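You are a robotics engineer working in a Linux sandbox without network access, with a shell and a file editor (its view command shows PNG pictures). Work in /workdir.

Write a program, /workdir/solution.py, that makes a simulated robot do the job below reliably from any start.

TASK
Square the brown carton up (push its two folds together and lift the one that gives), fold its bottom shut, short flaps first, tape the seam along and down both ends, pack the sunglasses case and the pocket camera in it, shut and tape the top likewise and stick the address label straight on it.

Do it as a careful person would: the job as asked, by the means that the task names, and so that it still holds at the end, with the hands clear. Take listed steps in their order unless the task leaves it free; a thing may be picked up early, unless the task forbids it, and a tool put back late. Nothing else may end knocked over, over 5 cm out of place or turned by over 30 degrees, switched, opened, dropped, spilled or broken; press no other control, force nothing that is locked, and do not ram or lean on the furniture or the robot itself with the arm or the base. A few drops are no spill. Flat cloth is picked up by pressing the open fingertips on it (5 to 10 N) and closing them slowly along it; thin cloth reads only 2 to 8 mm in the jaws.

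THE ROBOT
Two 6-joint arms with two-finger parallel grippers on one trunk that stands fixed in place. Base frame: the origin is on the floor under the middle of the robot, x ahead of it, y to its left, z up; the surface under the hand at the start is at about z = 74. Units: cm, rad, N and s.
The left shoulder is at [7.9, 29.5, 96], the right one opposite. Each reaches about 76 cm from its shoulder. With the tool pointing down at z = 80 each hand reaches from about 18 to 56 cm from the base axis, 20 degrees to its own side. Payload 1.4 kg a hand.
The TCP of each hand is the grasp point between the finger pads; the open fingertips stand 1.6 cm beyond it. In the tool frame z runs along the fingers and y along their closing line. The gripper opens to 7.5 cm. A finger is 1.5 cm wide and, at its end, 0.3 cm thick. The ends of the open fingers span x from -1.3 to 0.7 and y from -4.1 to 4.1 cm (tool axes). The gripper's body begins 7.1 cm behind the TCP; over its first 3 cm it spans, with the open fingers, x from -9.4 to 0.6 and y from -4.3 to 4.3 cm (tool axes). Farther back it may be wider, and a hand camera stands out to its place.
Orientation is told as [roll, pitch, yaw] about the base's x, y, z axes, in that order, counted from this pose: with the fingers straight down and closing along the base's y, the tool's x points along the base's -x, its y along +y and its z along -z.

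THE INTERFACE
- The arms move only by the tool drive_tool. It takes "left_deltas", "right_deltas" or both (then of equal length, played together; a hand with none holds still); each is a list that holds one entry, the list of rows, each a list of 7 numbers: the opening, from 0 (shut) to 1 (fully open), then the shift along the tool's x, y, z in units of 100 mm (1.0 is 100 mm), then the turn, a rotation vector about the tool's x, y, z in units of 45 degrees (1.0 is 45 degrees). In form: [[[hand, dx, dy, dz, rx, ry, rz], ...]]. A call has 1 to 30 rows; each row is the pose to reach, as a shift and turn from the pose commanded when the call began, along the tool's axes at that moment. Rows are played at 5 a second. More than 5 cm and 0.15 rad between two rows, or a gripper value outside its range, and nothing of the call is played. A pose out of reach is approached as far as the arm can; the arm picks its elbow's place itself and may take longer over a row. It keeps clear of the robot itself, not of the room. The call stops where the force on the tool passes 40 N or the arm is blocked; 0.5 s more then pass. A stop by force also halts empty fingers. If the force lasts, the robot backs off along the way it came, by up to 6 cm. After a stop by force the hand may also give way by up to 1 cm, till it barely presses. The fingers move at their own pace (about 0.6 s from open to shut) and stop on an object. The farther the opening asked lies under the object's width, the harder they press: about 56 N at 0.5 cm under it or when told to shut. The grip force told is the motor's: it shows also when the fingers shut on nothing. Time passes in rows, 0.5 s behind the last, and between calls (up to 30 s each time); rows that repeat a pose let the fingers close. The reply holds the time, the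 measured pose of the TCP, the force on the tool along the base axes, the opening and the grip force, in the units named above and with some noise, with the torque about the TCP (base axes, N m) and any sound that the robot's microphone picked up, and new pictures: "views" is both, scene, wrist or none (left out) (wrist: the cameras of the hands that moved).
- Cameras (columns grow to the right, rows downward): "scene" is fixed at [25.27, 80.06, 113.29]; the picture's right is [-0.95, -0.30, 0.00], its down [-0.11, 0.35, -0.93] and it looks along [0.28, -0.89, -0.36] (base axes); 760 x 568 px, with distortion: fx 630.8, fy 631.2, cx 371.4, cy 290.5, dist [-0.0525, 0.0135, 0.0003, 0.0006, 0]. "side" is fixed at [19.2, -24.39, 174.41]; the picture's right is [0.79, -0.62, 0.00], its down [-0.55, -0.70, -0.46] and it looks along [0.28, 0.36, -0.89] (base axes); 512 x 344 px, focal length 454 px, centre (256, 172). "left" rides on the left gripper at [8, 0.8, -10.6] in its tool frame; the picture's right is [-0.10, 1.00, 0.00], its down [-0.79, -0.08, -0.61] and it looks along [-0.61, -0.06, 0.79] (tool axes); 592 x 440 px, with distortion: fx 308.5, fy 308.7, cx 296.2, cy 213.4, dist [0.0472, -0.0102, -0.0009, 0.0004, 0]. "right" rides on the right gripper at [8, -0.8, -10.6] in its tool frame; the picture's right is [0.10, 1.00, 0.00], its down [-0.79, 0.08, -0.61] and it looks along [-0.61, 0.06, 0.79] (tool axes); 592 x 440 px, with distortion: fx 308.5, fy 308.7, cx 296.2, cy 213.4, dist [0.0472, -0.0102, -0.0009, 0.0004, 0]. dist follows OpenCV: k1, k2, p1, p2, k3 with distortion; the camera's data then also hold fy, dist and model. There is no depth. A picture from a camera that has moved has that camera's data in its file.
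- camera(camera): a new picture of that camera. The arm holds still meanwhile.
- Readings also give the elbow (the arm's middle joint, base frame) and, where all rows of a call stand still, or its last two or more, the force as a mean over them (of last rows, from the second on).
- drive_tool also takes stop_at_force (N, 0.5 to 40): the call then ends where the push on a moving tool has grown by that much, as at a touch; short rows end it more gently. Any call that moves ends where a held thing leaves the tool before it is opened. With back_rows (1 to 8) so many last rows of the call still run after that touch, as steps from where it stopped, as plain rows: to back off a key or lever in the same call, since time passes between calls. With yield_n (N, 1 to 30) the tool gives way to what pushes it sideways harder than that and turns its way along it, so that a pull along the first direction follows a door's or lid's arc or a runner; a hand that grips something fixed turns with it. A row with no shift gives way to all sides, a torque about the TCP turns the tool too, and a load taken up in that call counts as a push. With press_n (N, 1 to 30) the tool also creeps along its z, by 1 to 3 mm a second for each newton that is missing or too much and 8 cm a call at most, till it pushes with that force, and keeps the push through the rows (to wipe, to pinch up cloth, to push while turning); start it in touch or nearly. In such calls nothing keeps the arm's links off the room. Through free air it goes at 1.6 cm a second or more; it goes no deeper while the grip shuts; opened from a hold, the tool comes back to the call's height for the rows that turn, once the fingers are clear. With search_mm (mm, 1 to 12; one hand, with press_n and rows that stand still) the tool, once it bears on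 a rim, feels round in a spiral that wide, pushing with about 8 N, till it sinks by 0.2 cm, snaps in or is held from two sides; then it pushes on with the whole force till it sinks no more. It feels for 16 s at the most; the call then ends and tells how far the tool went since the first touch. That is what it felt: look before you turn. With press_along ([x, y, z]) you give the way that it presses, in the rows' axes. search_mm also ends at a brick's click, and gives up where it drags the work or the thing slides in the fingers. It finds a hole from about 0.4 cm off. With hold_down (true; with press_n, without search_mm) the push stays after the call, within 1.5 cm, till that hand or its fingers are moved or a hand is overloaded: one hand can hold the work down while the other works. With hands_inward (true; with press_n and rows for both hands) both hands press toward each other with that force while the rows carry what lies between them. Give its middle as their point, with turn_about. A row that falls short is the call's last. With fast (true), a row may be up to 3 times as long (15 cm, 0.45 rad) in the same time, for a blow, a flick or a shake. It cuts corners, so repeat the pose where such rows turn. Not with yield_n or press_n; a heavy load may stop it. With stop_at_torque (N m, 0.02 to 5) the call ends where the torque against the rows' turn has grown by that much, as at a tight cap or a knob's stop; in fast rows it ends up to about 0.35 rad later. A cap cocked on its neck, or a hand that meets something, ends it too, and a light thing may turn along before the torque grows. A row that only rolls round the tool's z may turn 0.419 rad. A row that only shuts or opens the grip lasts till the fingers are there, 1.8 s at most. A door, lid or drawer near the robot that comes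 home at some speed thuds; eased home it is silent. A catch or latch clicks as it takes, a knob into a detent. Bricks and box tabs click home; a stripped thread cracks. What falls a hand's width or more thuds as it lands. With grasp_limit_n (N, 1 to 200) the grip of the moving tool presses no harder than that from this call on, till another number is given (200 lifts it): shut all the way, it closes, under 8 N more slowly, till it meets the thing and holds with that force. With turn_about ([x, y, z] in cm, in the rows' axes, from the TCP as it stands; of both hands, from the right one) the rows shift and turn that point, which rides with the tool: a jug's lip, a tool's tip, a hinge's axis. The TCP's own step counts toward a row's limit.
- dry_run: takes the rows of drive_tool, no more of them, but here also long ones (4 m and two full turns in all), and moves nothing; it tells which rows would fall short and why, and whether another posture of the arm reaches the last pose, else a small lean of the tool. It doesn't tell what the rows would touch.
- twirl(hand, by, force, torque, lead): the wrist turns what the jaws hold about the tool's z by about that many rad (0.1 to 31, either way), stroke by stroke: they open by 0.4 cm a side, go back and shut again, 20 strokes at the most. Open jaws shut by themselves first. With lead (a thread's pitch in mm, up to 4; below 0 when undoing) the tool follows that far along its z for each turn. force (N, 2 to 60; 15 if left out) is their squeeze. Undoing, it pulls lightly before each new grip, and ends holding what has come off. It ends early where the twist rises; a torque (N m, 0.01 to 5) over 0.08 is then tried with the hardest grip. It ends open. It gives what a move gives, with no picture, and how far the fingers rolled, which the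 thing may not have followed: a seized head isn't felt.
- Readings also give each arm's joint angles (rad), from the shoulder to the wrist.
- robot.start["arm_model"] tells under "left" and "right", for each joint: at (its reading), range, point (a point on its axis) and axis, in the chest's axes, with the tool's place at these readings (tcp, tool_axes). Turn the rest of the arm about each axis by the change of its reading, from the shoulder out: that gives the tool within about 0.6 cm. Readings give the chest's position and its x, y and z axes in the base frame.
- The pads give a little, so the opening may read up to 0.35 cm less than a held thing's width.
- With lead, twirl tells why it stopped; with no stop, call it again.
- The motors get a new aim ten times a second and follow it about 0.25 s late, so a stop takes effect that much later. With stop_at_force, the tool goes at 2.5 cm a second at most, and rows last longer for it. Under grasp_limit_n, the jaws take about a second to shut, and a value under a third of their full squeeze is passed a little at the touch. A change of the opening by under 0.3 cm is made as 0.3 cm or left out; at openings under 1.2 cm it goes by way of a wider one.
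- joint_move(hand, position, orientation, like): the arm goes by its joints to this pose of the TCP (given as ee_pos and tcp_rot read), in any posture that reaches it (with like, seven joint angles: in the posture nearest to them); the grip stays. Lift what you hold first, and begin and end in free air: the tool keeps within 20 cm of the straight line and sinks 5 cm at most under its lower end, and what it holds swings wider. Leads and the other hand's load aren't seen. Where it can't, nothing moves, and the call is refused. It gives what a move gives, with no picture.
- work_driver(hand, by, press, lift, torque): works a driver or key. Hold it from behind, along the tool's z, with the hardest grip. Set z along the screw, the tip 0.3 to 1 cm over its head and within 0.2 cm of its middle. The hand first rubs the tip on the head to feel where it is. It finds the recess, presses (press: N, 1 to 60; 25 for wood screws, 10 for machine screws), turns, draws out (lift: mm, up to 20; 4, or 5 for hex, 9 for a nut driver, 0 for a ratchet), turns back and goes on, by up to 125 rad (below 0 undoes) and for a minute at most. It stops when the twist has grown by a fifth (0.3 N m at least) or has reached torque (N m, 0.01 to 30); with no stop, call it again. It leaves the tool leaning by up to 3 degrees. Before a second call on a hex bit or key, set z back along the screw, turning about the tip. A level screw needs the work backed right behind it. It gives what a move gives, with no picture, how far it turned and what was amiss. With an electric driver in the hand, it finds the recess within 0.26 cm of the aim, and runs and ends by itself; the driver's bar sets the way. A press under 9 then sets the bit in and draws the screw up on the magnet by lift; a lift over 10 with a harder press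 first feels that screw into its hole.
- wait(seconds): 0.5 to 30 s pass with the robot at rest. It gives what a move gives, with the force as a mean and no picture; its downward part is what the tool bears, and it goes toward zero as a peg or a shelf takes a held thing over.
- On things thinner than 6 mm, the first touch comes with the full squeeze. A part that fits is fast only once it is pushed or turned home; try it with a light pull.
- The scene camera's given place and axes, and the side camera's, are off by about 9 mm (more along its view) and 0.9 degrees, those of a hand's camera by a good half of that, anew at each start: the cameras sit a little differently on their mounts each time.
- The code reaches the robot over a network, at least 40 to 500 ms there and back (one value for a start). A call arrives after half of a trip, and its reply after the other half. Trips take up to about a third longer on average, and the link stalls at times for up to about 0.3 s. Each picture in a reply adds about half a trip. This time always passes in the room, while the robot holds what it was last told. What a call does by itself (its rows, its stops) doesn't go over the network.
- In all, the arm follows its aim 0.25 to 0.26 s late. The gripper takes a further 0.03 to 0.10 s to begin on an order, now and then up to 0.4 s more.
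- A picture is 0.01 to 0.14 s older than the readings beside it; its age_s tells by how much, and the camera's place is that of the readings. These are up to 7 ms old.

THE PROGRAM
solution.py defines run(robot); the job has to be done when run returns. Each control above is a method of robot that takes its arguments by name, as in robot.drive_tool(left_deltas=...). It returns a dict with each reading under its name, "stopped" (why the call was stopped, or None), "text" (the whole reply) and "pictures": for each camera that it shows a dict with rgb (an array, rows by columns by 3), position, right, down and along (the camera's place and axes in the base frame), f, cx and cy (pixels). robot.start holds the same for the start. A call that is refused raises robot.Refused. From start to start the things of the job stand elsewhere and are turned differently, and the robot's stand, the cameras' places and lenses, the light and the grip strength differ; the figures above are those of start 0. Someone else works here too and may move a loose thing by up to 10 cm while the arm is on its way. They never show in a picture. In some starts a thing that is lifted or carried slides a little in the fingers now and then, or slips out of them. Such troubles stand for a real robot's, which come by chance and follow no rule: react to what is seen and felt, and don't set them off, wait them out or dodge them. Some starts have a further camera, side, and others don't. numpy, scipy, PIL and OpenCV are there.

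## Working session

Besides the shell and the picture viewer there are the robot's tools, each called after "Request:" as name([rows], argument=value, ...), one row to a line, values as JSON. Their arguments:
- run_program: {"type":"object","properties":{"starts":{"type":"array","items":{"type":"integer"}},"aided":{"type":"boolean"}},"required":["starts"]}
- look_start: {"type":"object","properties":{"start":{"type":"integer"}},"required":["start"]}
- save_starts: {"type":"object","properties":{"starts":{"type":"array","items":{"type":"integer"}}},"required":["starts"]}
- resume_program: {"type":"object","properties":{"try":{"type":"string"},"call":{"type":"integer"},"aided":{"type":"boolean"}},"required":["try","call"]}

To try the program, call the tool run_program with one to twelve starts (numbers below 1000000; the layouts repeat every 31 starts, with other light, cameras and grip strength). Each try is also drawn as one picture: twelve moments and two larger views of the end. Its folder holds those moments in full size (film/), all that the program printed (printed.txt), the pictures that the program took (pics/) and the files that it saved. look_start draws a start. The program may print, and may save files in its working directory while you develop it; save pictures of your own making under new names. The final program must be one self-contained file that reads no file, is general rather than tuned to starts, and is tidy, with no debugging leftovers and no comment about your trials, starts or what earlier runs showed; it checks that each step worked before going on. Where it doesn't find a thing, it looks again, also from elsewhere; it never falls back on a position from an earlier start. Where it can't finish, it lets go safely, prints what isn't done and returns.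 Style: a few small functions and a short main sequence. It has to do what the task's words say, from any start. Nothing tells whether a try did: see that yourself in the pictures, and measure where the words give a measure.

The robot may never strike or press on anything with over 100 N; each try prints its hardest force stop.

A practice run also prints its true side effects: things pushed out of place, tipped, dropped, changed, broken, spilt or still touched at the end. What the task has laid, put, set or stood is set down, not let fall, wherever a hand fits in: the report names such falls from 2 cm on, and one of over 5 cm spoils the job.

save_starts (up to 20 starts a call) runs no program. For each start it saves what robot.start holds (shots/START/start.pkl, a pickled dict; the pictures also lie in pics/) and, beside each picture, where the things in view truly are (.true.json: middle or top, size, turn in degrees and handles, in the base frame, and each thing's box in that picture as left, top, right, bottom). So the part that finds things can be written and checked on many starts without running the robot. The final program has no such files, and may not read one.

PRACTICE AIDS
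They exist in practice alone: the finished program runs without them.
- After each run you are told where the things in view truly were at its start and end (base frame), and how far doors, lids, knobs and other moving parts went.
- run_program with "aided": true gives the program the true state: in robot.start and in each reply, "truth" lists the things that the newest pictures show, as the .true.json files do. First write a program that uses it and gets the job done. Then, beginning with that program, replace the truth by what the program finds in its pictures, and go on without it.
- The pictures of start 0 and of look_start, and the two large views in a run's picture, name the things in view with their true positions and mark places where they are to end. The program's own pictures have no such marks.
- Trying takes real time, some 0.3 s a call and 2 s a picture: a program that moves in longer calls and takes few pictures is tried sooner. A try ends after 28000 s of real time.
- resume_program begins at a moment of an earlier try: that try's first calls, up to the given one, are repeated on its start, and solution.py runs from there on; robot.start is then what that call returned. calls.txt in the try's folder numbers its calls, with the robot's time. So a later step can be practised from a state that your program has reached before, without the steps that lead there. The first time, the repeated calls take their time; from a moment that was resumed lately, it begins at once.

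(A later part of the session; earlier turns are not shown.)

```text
truly, at the start (base frame, cm): brown carton middle [37.5, 17.0, 74.2], turned -109.0 degrees; sunglasses case middle [41.8, -22.9, 77.1], turned 114.0 degrees; brown carton inside top [33.3, 18.4, 81.3], turned -109.0 degrees; pocket camera middle [49.4, -19.5, 76.9], turned 114.0 degrees; address label middle [31.0, -27.6, 82.7], turned 114.0 degrees; label feeder middle [28.6, -28.7, 78.9], turned 114.0 degrees; brown carton back bottom flap middle [24.9, 6.5, 75.1], turned to 0.0 degrees (shut 90.0, open 0.0); brown carton back wall middle [33.0, 3.7, 75.1], turned to 178.0 degrees (shut 90.0, open 0.0); brown carton front bottom flap middle [29.3, 19.8, 74.2], turned to 0.0 degrees (shut 90.0, open 0.0); brown carton left bottom flap middle [30.6, 22.5, 74.8], turned to 0.0 degrees (shut 90.0, open 0.0); brown carton left wall middle [38.5, 19.9, 74.8], turned to 2.0 degrees (shut 90.0, open 0.0); brown carton right bottom flap middle [24.3, 3.5, 74.4], turned to -0.0 degrees (shut 90.0, open 0.0); brown carton back top flap middle [41.2, 1.0, 75.1], turned to 0.0 degrees (shut 90.0, open 0.0); brown carton front top flap middle [45.7, 14.3, 74.2], turned to 0.0 degrees (shut 90.0, open 0.0); brown carton left top flap middle [46.3, 17.2, 74.8], turned to 0.0 degrees (shut 90.0, open 0.0); brown carton right top flap middle [39.9, -1.7, 74.4], turned to -0.0 degrees (shut 90.0, open 0.0)
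truly, at the end (base frame, cm): brown carton middle [30.0, -3.5, 86.1], turned -83.0 degrees; sunglasses case middle [41.8, -22.9, 77.1], turned 114.0 degrees; brown carton inside top [37.1, -2.6, 90.6], turned -83.0 degrees; pocket camera middle [49.4, -19.5, 76.9], turned 114.0 degrees; address label middle [31.0, -27.6, 82.7], turned 114.0 degrees; brown carton front bottom flap middle [30.1, -3.5, 94.8], turned to 0.8 degrees (shut 90.0, open 0.0); brown carton left bottom flap middle [36.0, 7.4, 94.4], turned to 0.3 degrees (shut 90.0, open 0.0); brown carton right bottom flap middle [38.3, -12.8, 94.4], turned to -0.0 degrees (shut 90.0, open 0.0); brown carton left wall middle [36.0, 7.4, 86.1], turned to 89.3 degrees (shut 90.0, open 0.0); brown carton right wall middle [38.4, -12.8, 86.1], turned to 89.3 degrees (shut 90.0, open 0.0); brown carton back bottom flap middle [44.6, -1.9, 94.8], turned to -5.2 degrees (shut 90.0, open 0.0); label feeder middle [28.6, -28.7, 78.9], turned 114.0 degrees; brown carton front top flap middle [30.1, -3.5, 77.5], turned to 0.6 degrees (shut 90.0, open 0.0); brown carton back wall middle [44.3, -2.0, 86.1], turned to 90.7 degrees (shut 90.0, open 0.0); brown carton left top flap middle [36.0, 7.3, 77.9], turned to 1.1 degrees (shut 90.0, open 0.0); brown carton right top flap middle [38.3, -12.7, 77.9], turned to 1.4 degrees (shut 90.0, open 0.0)
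truly, parts that move: brown carton back bottom flap turns from 90 (shut) to 0 (open) degrees: 0 at the start, -24.9 to 1.1 on the way, -5.2 at the end; brown carton back wall turns from 90 (shut) to 0 (open) degrees: 178 at the start, 45 to 178 on the way, 90.7 at the end; brown carton front bottom flap turns from 90 (shut) to 0 (open) degrees: 0 at the start, 0 to 0.8 on the way, 0.8 at the end; brown carton left bottom flap turns from 90 (shut) to 0 (open) degrees: 0 at the start, 0 to 14.5 on the way, 0.3 at the end; brown carton left wall turns from 90 (shut) to 0 (open) degrees: 2 at the start, 2 to 135 on the way, 89.3 at the end; brown carton right bottom flap turns from 90 (shut) to 0 (open) degrees: -0 at the start, -0 to -0 on the way, -0 at the end; brown carton back top flap turns from 90 (shut) to 0 (open) degrees: 0 at the start, 0 to 0.6 on the way, 0.6 at the end; brown carton front top flap turns from 90 (shut) to 0 (open) degrees: 0 at the start, 0 to 5.6 on the way, 0.6 at the end

start 36: the program ran to its end; ended at 343 s after 217 calls; force stops 0; side effects: none; picture: runs/070_start36/film.png
truly, at the start (base frame, cm): brown carton middle [46.2, 18.1, 74.2], turned -99.0 degrees; sunglasses case middle [48.9, -18.1, 77.1], turned 106.0 degrees; brown carton inside top [41.7, 18.8, 81.3], turned -99.0 degrees; pocket camera middle [56.9, -15.8, 76.9], turned 106.0 degrees; address label middle [37.6, -21.4, 82.7], turned 106.0 degrees; brown carton back bottom flap middle [35.5, 5.5, 75.1], turned to 0.0 degrees (shut 90.0, open 0.0); brown carton right bottom flap middle [35.5, 2.5, 74.4], turned to -0.0 degrees (shut 90.0, open 0.0); brown carton front bottom flap middle [37.6, 19.4, 74.2], turned to 0.0 degrees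 (shut 90.0, open 0.0); brown carton left bottom flap middle [38.5, 22.3, 74.8], turned to 0.0 degrees (shut 90.0, open 0.0); brown carton back wall middle [44.1, 4.3, 75.1], turned to 178.0 degrees (shut 90.0, open 0.0); brown carton right wall middle [43.6, 1.3, 74.4], turned to 2.0 degrees (shut 90.0, open 0.0); brown carton left wall middle [46.6, 21.1, 74.8], turned to 2.0 degrees (shut 90.0, open 0.0); label feeder middle [35.1, -22.2, 78.9], turned 106.0 degrees; brown carton back top flap middle [52.6, 3.0, 75.1], turned to 0.0 degrees (shut 90.0, open 0.0); brown carton right top flap middle [51.8, 0.0, 74.4], turned to -0.0 degrees (shut 90.0, open 0.0); brown carton front top flap middle [54.7, 16.8, 74.2], turned to 0.0 degrees (shut 90.0, open 0.0)
truly, at the end (base frame, cm): brown carton middle [29.9, -4.0, 86.1], turned -79.0 degrees; sunglasses case middle [49.3, -19.0, 77.1], turned 104.0 degrees; brown carton inside top [37.0, -2.6, 90.6], turned -79.0 degrees; pocket camera middle [57.3, -17.0, 76.9], turned 104.0 degrees; address label middle [37.8, -21.9, 82.7], turned 103.0 degrees; brown carton front bottom flap middle [30.0, -4.0, 94.8], turned to 0.7 degrees (shut 90.0, open 0.0); brown carton left bottom flap middle [35.0, 7.4, 94.4], turned to 0.5 degrees (shut 90.0, open 0.0); brown carton right bottom flap middle [39.0, -12.6, 94.4], turned to -0.1 degrees (shut 90.0, open 0.0); brown carton left wall middle [35.0, 7.4, 86.1], turned to 90.1 degrees (shut 90.0, open 0.0); brown carton right wall middle [39.0, -12.6, 86.1], turned to 90.1 degrees (shut 90.0, open 0.0); brown carton back bottom flap middle [43.9, -1.2, 94.8], turned to 1.3 degrees (shut 90.0, open 0.0); label feeder middle [35.3, -22.5, 78.9], turned 103.0 degrees; brown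 carton left top flap middle [35.0, 7.3, 77.9], turned to 1.2 degrees (shut 90.0, open 0.0); brown carton front top flap middle [30.0, -4.0, 77.5], turned to 0.5 degrees (shut 90.0, open 0.0); brown carton back wall middle [44.0, -1.1, 86.1], turned to 89.9 degrees (shut 90.0, open 0.0); brown carton right top flap middle [39.0, -12.5, 77.9], turned to 1.5 degrees (shut 90.0, open 0.0)
truly, parts that move: brown carton back bottom flap turns from 90 (shut) to 0 (open) degrees: 0 at the start, -6.5 to 1.3 on the way, 1.3 at the end; brown carton right bottom flap turns from 90 (shut) to 0 (open) degrees: -0 at the start, -0.1 to -0 on the way, -0.1 at the end; brown carton front bottom flap turns from 90 (shut) to 0 (open) degrees: 0 at the start, 0 to 0.7 on the way, 0.7 at the end; brown carton left bottom flap turns from 90 (shut) to 0 (open) degrees: 0 at the start, 0 to 13.9 on the way, 0.5 at the end; brown carton back wall turns from 90 (shut) to 0 (open) degrees: 178 at the start, 45 to 178 on the way, 89.9 at the end; brown carton right wall turns from 90 (shut) to 0 (open) degrees: 2 at the start, 2 to 135 on the way, 90.1 at the end; brown carton left wall turns from 90 (shut) to 0 (open) degrees: 2 at the start, 2 to 135 on the way, 90.1 at the end; brown carton back top flap turns from 90 (shut) to 0 (open) degrees: 0 at the start, 0 to 0.5 on the way, 0.4 at the end

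start 59: the program ran to its end; ended at 411 s after 251 calls; force stops 0; side effects: none; picture: runs/070_start59/film.png
truly, at the start (base frame, cm): brown carton middle [44.3, 16.4, 74.2], turned -90.0 degrees; sunglasses case middle [37.7, -19.9, 77.1], turned -93.0 degrees; brown carton inside top [39.9, 16.4, 81.3], turned -90.0 degrees; pocket camera middle [29.4, -19.5, 76.9], turned -93.0 degrees; address label middle [49.4, -20.5, 82.7], turned -93.0 degrees; brown carton front bottom flap middle [35.7, 16.3, 74.2], turned to 0.0 degrees (shut 90.0, open 0.0); brown carton left bottom flap middle [36.1, 19.3, 74.8], turned to 0.0 degrees (shut 90.0, open 0.0); brown carton back bottom flap middle [35.8, 2.3, 75.1], turned to 0.0 degrees (shut 90.0, open 0.0); brown carton left wall middle [44.3, 19.4, 74.8], turned to 2.0 degrees (shut 90.0, open 0.0); brown carton right bottom flap middle [36.2, -0.7, 74.4], turned to -0.0 degrees (shut 90.0, open 0.0); brown carton back wall middle [44.4, 2.4, 75.1], turned to 178.0 degrees (shut 90.0, open 0.0); brown carton right wall middle [44.5, -0.6, 74.4], turned to 2.0 degrees (shut 90.0, open 0.0); brown carton left top flap middle [52.6, 19.5, 74.8], turned to 0.0 degrees (shut 90.0, open 0.0); brown carton front top flap middle [53.0, 16.5, 74.2], turned to 0.0 degrees (shut 90.0, open 0.0); blue tape gun middle [38.9, 37.4, 78.1], turned 4.0 degrees; brown carton back top flap middle [53.1, 2.5, 75.1], turned to 0.0 degrees (shut 90.0, open 0.0)
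truly, at the end (base frame, cm): brown carton middle [31.2, -1.0, 86.1], turned -86.0 degrees; sunglasses case middle [37.9, -20.9, 77.1], turned -92.0 degrees; brown carton inside top [38.3, -0.5, 90.6], turned -86.0 degrees; pocket camera middle [29.4, -19.5, 76.9], turned -93.0 degrees; address label middle [49.4, -20.5, 82.7], turned -93.0 degrees; brown carton left bottom flap middle [37.6, 9.3, 94.4], turned to 1.5 degrees (shut 90.0, open 0.0); brown carton front bottom flap middle [31.2, -1.0, 94.8], turned to 0.7 degrees (shut 90.0, open 0.0); brown carton right bottom flap middle [39.1, -11.0, 94.4], turned to 0.0 degrees (shut 90.0, open 0.0); brown carton left wall middle [37.6, 9.3, 86.1], turned to 87.2 degrees (shut 90.0, open 0.0); brown carton right wall middle [39.1, -11.0, 86.1], turned to 87.2 degrees (shut 90.0, open 0.0); brown carton back bottom flap middle [45.5, -0.6, 94.8], turned to 0.9 degrees (shut 90.0, open 0.0); brown carton left top flap middle [37.6, 9.3, 77.9], turned to 0.1 degrees (shut 90.0, open 0.0); brown carton right top flap middle [39.1, -10.9, 77.9], turned to 1.8 degrees (shut 90.0, open 0.0); brown carton back wall middle [45.5, -0.6, 86.1], turned to 92.8 degrees (shut 90.0, open 0.0); brown carton front top flap middle [31.2, -1.0, 77.5], turned to 0.7 degrees (shut 90.0, open 0.0); lost property board middle [42.1, -20.1, 74.6], turned -93.0 degrees
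truly, parts that move: brown carton front bottom flap turns from 90 (shut) to 0 (open) degrees: 0 at the start, 0 to 0.8 on the way, 0.7 at the end; brown carton left bottom flap turns from 90 (shut) to 0 (open) degrees: 0 at the start, 0 to 13.6 on the way, 1.5 at the end; brown carton back bottom flap turns from 90 (shut) to 0 (open) degrees: 0 at the start, -12.7 to 1 on the way, 0.9 at the end; brown carton left wall turns from 90 (shut) to 0 (open) degrees: 2 at the start, 2 to 135 on the way, 87.2 at the end; brown carton right bottom flap turns from 90 (shut) to 0 (open) degrees: -0 at the start, -0 to 0.2 on the way, 0 at the end; brown carton back wall turns from 90 (shut) to 0 (open) degrees: 178 at the start, 45 to 178 on the way, 92.8 at the end; brown carton right wall turns from 90 (shut) to 0 (open) degrees: 2 at the start, 2 to 135 on the way, 87.2 at the end; brown carton left top flap turns from 90 (shut) to 0 (open) degrees: 0 at the start, 0 to 0.1 on the way, 0.1 at the end

start 49: the program ran to its end; ended at 351 s after 199 calls; force stops 0; side effects: none; picture: runs/070_start49/film.png
truly, at the start (base frame, cm): brown carton middle [51.5, 15.4, 74.2], turned -95.0 degrees; sunglasses case middle [45.6, -34.1, 77.1], turned 9.0 degrees; brown carton inside top [47.1, 15.8, 81.3], turned -95.0 degrees; pocket camera middle [46.9, -42.3, 76.9], turned 9.0 degrees; address label middle [43.9, -22.4, 82.7], turned 9.0 degrees; brown carton front bottom flap middle [42.9, 16.2, 74.2], turned to 0.0 degrees (shut 90.0, open 0.0); brown carton left bottom flap middle [43.6, 19.2, 74.8], turned to 0.0 degrees (shut 90.0, open 0.0); brown carton back bottom flap middle [41.6, 2.3, 75.1], turned to 0.0 degrees (shut 90.0,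 open 0.0); brown carton right bottom flap middle [41.7, -0.8, 74.4], turned to -0.0 degrees (shut 90.0, open 0.0); brown carton left wall middle [51.8, 18.4, 74.8], turned to 2.0 degrees (shut 90.0, open 0.0); brown carton back wall middle [50.2, 1.5, 75.1], turned to 178.0 degrees (shut 90.0, open 0.0); lost property board middle [45.0, -29.6, 74.6], turned 9.0 degrees; brown carton left top flap middle [60.0, 17.6, 74.8], turned to 0.0 degrees (shut 90.0, open 0.0); brown carton front top flap middle [60.1, 14.6, 74.2], turned to 0.0 degrees (shut 90.0, open 0.0); brown carton back top flap middle [58.8, 0.7, 75.1], turned to 0.0 degrees (shut 90.0, open 0.0); blue tape gun middle [50.2, 36.3, 78.1], turned 4.0 degrees
truly, at the end (base frame, cm): brown carton middle [31.3, -4.4, 86.1], turned -84.0 degrees; sunglasses case middle [45.6, -34.1, 77.1], turned 9.0 degrees; brown carton inside top [38.4, -3.6, 90.6], turned -84.0 degrees; pocket camera middle [46.9, -42.3, 76.9], turned 9.0 degrees; address label middle [43.9, -22.4, 82.7], turned 9.0 degrees; brown carton front bottom flap middle [31.3, -4.4, 94.8], turned to 1.1 degrees (shut 90.0, open 0.0); brown carton left bottom flap middle [37.3, 6.4, 94.4], turned to 3.8 degrees (shut 90.0, open 0.0); brown carton right bottom flap middle [39.5, -13.6, 94.4], turned to -0.0 degrees (shut 90.0, open 0.0); brown carton left wall middle [37.3, 6.6, 86.1], turned to 90.8 degrees (shut 90.0, open 0.0); brown carton right wall middle [39.5, -13.6, 86.1], turned to 90.8 degrees (shut 90.0, open 0.0); brown carton back bottom flap middle [45.5, -2.6, 94.8], turned to 0.6 degrees (shut 90.0, open 0.0); brown carton front top flap middle [31.3, -4.4, 77.5], turned to 0.7 degrees (shut 90.0, open 0.0); brown carton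 left top flap middle [37.3, 6.6, 77.9], turned to 0.1 degrees (shut 90.0, open 0.0); brown carton back wall middle [45.5, -2.6, 86.1], turned to 89.2 degrees (shut 90.0, open 0.0); brown carton right top flap middle [39.5, -13.5, 77.9], turned to 1.5 degrees (shut 90.0, open 0.0); label feeder middle [43.5, -19.8, 78.9], turned 9.0 degrees
truly, parts that move: brown carton front bottom flap turns from 90 (shut) to 0 (open) degrees: 0 at the start, 0 to 1.4 on the way, 1.1 at the end; brown carton left bottom flap turns from 90 (shut) to 0 (open) degrees: 0 at the start, -0.9 to 14.9 on the way, 3.8 at the end; brown carton back bottom flap turns from 90 (shut) to 0 (open) degrees: 0 at the start, -5.2 to 0.6 on the way, 0.6 at the end; brown carton right bottom flap turns from 90 (shut) to 0 (open) degrees: -0 at the start, -0 to -0 on the way, -0 at the end; brown carton left wall turns from 90 (shut) to 0 (open) degrees: 2 at the start, 2 to 135 on the way, 90.8 at the end; brown carton back wall turns from 90 (shut) to 0 (open) degrees: 178 at the start, 45 to 178 on the way, 89.2 at the end; brown carton left top flap turns from 90 (shut) to 0 (open) degrees: 0 at the start, 0 to 0.1 on the way, 0.1 at the end; brown carton front top flap turns from 90 (shut) to 0 (open) degrees: 0 at the start, 0 to 3.3 on the way, 0.7 at the end
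```

```bash
cd /workdir && ls && wc -l src/* && dev/o 150 070 'pinched|TROUBLE' | head -60
```

```text
__pycache__
dev
out.txt
pics
runs
shots
solution.py
src
start0
tmp
  426 src/a_core.py
   13 src/b0_things.py
  174 src/b1_sight.py
   82 src/b2_models.py
  218 src/b3_job.py
  439 src/c_steps.py
  204 src/d_taping.py
  110 src/e_packing.py
  151 src/f_label.py
 1817 total
# 070_start31
[130] pinched R[34. 14.7 91.7]e[0.1 0.1 0.3]w0.29 C[41.0,14.3,75.5]y-93t8 bbf=-6 fbf=1 ftf=3 lw=91
[143] pinched right 36 R[36.7 14.7 95.4]e[0.1 -0.2 0.1]w2.91 C[31.0,5.5,86.1]y-90t90 bbf=1 fbf=1 ftf=1 lbf=2 lw=89
[143] TROUBLE R[36.7 14.7 95.4]e[0.1 -0.2 0.1]w2.91 C[31.0,5.5,86.1]y-90t90 bbf=1 fbf=1 ftf=1 lbf=2 lw=89
[157] pinched right 28 R[36.8 13.1 95.5]e[-0. -0.1 -0. ]w2.11 C[31.3,3.4,86.1]y-88t90 bbf=1 fbf=1 ftf=1 lbf=3 lw=89
[157] TROUBLE R[36.8 13.1 95.5]e[-0. -0.1 -0. ]w2.11 C[31.3,3.4,86.1]y-88t90 bbf=1 fbf=1 ftf=1 lbf=3 lw=89
[171] pinched right 28 R[36.6 11.7 95.6]e[0.2 -0.1 -0.1]w2.66 C[31.5,2.1,86.2]y-87t90 bbf=1 fbf=1 ftf=1 lbf=3
[171] TROUBLE R[36.6 11.7 95.6]e[0.2 -0.1 -0.1]w2.66 C[31.5,2.1,86.2]y-87t90 bbf=1 fbf=1 ftf=1 lbf=3
[185] pinched right 28 R[36.2 11. 95.7]e[0.1 -0.2 -0.1]w2.08 C[31.5,1.1,86.2]y-84t90 bbf=1 fbf=1 ftf=1 lbf=5 rtf=1
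[185] TROUBLE R[36.2 11. 95.7]e[0.1 -0.2 -0.1]w2.08 C[31.5,1.1,86.2]y-84t90 bbf=1 fbf=1 ftf=1 lbf=5 rtf=1
# 070_start35
[131] pinched R[33.7 15.7 91.9]e[0. -0.2 0.2]w0.3 C[41.3,13.6,75.6]y-85t9 bbf=-6 fbf=1 ftf=3 lw=92
[144] pinched left 36 L[35.6 19.5 95.5]e[0.1 -0.3 0. ]w2.56 C[30.6,10.1,86.1]y-90t90 fbf=1 ftf=1 lbf=2
[144] TROUBLE L[35.6 19.5 95.5]e[0.1 -0.3 0. ]w2.56 C[30.6,10.1,86.1]y-90t90 fbf=1 ftf=1 lbf=2
[158] pinched right 36 R[35.6 17. 95. ]e[-0.1 -0.5 0.5]w2.89 C[30.8,7.8,86.1]y-88t90 fbf=1 ftf=1 lbf=3 lw=89
[158] TROUBLE R[35.6 17. 95. ]e[-0.1 -0.5 0.5]w2.89 C[30.8,7.8,86.1]y-88t90 fbf=1 ftf=1 lbf=3 lw=89
[172] pinched right 36 R[35.6 16.5 96. ]e[0.2 -0.4 -0.5]w2.43 C[31.0,7.4,86.2]y-87t90 fbf=1 ftf=1 lbf=4 rtf=2
[172] TROUBLE R[35.6 16.5 96. ]e[0.2 -0.4 -0.5]w2.43 C[31.0,7.4,86.2]y-87t90 fbf=1 ftf=1 lbf=4 rtf=2
[186] pinched right 36 R[35.7 16.7 95.9]e[-0.1 -0.4 -0.4]w0.29 C[31.1,7.7,86.4]y-85t90 fbf=1 ftf=1 lbf=14 rtf=1
[199] pinched left 28 L[36.8 -2. 95.3]e[0.2 0.1 0.2]w2.45 C[30.9,7.5,86.1]y-87t90 fbf=-1 ftf=1 lbf=27 lw=92 rbf=1 rtf=1
[199] TROUBLE L[36.8 -2. 95.3]e[0.2 0.1 0.2]w2.45 C[30.9,7.5,86.1]y-87t90 fbf=-1 ftf=1 lbf=27 lw=92 rbf=1 rtf=1
# 070_start36
[155] pinched R[33.6 14.2 91.8]e[-0.2 0.2 0.3]w0.29 C[40.6,14.1,75.3]y-90t7 bbf=-6 fbf=1 ftf=2 ltf=1 lw=91
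[168] pinched right 28 R[34.5 11.5 95.5]e[0.2 -0.3 -0. ]w1.32 C[28.9,1.6,86.1]y-88t90 bbf=1 fbf=1 ftf=1 lbf=1 ltf=1 lw=88
[168] TROUBLE R[34.5 11.5 95.5]e[0.2 -0.3 -0. ]w1.32 C[28.9,1.6,86.1]y-88t90 bbf=1 fbf=1 ftf=1 lbf=1 ltf=1 lw=88
[182] pinched right 28 R[34.5 9.4 95.7]e[0.1 -0.3 -0.2]w2.24 C[29.2,-0.2,86.1]y-86t90 bbf=1 fbf=1 ftf=1 lbf=2 ltf=1 lw=89
[182] TROUBLE R[34.5 9.4 95.7]e[0.1 -0.3 -0.2]w2.24 C[29.2,-0.2,86.1]y-86t90 bbf=1 fbf=1 ftf=1 lbf=2 ltf=1 lw=89
[196] pinched right 28 R[34.4 7.8 95.5]e[0.2 -0.2 -0. ]w2.0 C[29.7,-2.0,86.1]y-83t90 bbf=1 fbf=1 ftf=1 lbf=3 ltf=1 lw=89
[196] TROUBLE R[34.4 7.8 95.5]e[0.2 -0.2 -0. ]w2.0 C[29.7,-2.0,86.1]y-83t90 bbf=1 fbf=1 ftf=1 lbf=3 ltf=1 lw=89
[210] pinched right 28 R[34.4 6.7 95.2]e[0.1 -0.3 0.3]w2.29 C[29.9,-3.3,86.1]y-81t90 bbf=1 fbf=1 ftf=1 lbf=3 ltf=1
[210] TROUBLE R[34.4 6.7 95.2]e[0.1 -0.3 0.3]w2.29 C[29.9,-3.3,86.1]y-81t90 bbf=1 fbf=1 ftf=1 lbf=3 ltf=1
# 070_start39
[132] pinched R[35.4 17. 91.9]e[-0.1 -0.1 0.1]w0.29 C[41.7,14.9,75.4]y-100t7 bbf=-7 fbf=1 ftf=3 lw=92
[145] pinched left 36 L[42.4 19.6 95.3]e[0. -0.3 0.2]w2.39 C[35.5,9.7,86.1]y-90t90 fbf=1 ftf=1 lbf=2 lw=89
[145] TROUBLE L[42.4 19.6 95.3]e[0. -0.3 0.2]w2.39 C[35.5,9.7,86.1]y-90t90 fbf=1 ftf=1 lbf=2 lw=89
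[159] pinched left 36 L[42.2 17.8 95.7]e[0.1 -0.2 -0.2]w2.73 C[35.7,8.0,86.1]y-88t90 fbf=1 ftf=1 lbf=1 lw=89
[159] TROUBLE L[42.2 17.8 95.7]e[0.1 -0.2 -0.2]w2.73 C[35.7,8.0,86.1]y-88t90 fbf=1 ftf=1 lbf=1 lw=89
[173] pinched right 36 R[42.1 16.2 95.2]e[0.2 -0.5 0.3]w1.4 C[36.0,6.1,86.2]y-87t90 fbf=1 ftf=1 lbf=4 lw=89 rtf=1
[173] TROUBLE R[42.1 16.2 95.2]e[0.2 -0.5 0.3]w1.4 C[36.0,6.1,86.2]y-87t90 fbf=1 ftf=1 lbf=4 lw=89 rtf=1
[187] pinched right 36 R[42.7 16. 95.5]e[0. -0.4 -0. ]w0.88 C[36.5,5.9,86.3]y-87t90 fbf=1 lbf=4 lw=89 rtf=2
[200] pinched left 28 L[42.8 -2.6 95.4]e[0.2 0.2 0.1]w2.73 C[35.9,6.5,86.1]y-92t90 bbf=-2 fbf=-1 ftf=1 lbf=26 lw=92 rbf=1 rtf=2
[200] TROUBLE L[42.8 -2.6 95.4]e[0.2 0.2 0.1]w2.73 C[35.9,6.5,86.1]y-92t90 bbf=-2 fbf=-1 ftf=1 lbf=26 lw=92 rbf=1 rtf=2
# 070_start41
[134] pinched R[32.6 18.3 90.4]e[0.1 0.2 1.6] C[44.4,15.3,74.2]y-95t0 bbf=2 fbf=1 lbf=-1 lw=92
[134] TROUBLE R[32.6 18.3 90.4]e[0.1 0.2 1.6] C[44.4,15.3,74.2]y-95t0 bbf=2 fbf=1 lbf=-1 lw=92
[148] pinched R[34.9 19. 91.9]e[-0. -0.1 0.1]w0.3 C[42.5,15.6,75.5]y-95t8 bbf=-6 fbf=1 ftf=3 lbf=-1 lw=91
[161] pinched left 36 L[41. 18.9 95.5]e[-0. -0.3 0.1]w2.73 C[35.8,9.8,86.1]y-89t90 bbf=1 fbf=1 ftf=1 lbf=2 lw=89
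[161] TROUBLE L[41. 18.9 95.5]e[-0. -0.3 0.1]w2.73 C[35.8,9.8,86.1]y-89t90 bbf=1 fbf=1 ftf=1 lbf=2 lw=89
[175] pinched right 36 R[40.5 16.8 95. ]e[0.1 -0.2 0.5]w1.84 C[36.0,7.5,86.1]y-87t90 bbf=1 fbf=1 ftf=1 lbf=2 lw=89
[175] TROUBLE R[40.5 16.8 95. ]e[0.1 -0.2 0.5]w1.84 C[36.0,7.5,86.1]y-87t90 bbf=1 fbf=1 ftf=1 lbf=2 lw=89
[189] pinched right 36 R[40.3 15.2 95.3]e[0.3 -0.4 0.2]w0.95 C[36.2,5.4,86.3]y-85t90 bbf=1 fbf=1 ftf=1 lbf=5 lw=92 rtf=2
[189] TROUBLE R[40.3 15.2 95.3]e[0.3 -0.4 0.2]w0.95 C[36.2,5.4,86.3]y-85t90 bbf=1 fbf=1 ftf=1 lbf=5 lw=92 rtf=2
[203] pinched right 36 R[39.8 14.5 95.2]e[0.1 -0.3 0.3]w2.46 C[35.9,5.4,86.1]y-83t90 bbf=1 fbf=1 lbf=4 rtf=2
[203] TROUBLE R[39.8 14.5 95.2]e[0.1 -0.3 0.3]w2.46 C[35.9,5.4,86.1]y-83t90 bbf=1 fbf=1 lbf=4 rtf=2
# 070_start45
[132] pinched R[27.1 8.4 92.2]e[-0.2 0.2 -0.2]w0.31 C[34.6,8.1,75.3]y-95t8 bbf=-14 fbf=1 ftf=5
[145] pinched right 28 R[36.2 12.9 95.9]e[-0. -0. -0.4]w1.74 C[30.6,3.2,86.1]y-89t90 bbf=-1 fbf=1 ftf=1 lbf=2
[145] TROUBLE R[36.2 12.9 95.9]e[-0. -0. -0.4]w1.74 C[30.6,3.2,86.1]y-89t90 bbf=-1 fbf=1 ftf=1 lbf=2
[159] pinched right 28 R[36. 11.4 95.6]e[0. -0.4 -0.1]w1.48 C[31.0,1.3,86.1]y-87t90 bbf=-1 fbf=1 ftf=1 lbf=2
[159] TROUBLE R[36. 11.4 95.6]e[0. -0.4 -0.1]w1.48 C[31.0,1.3,86.1]y-87t90 bbf=-1 fbf=1 ftf=1 lbf=2
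```

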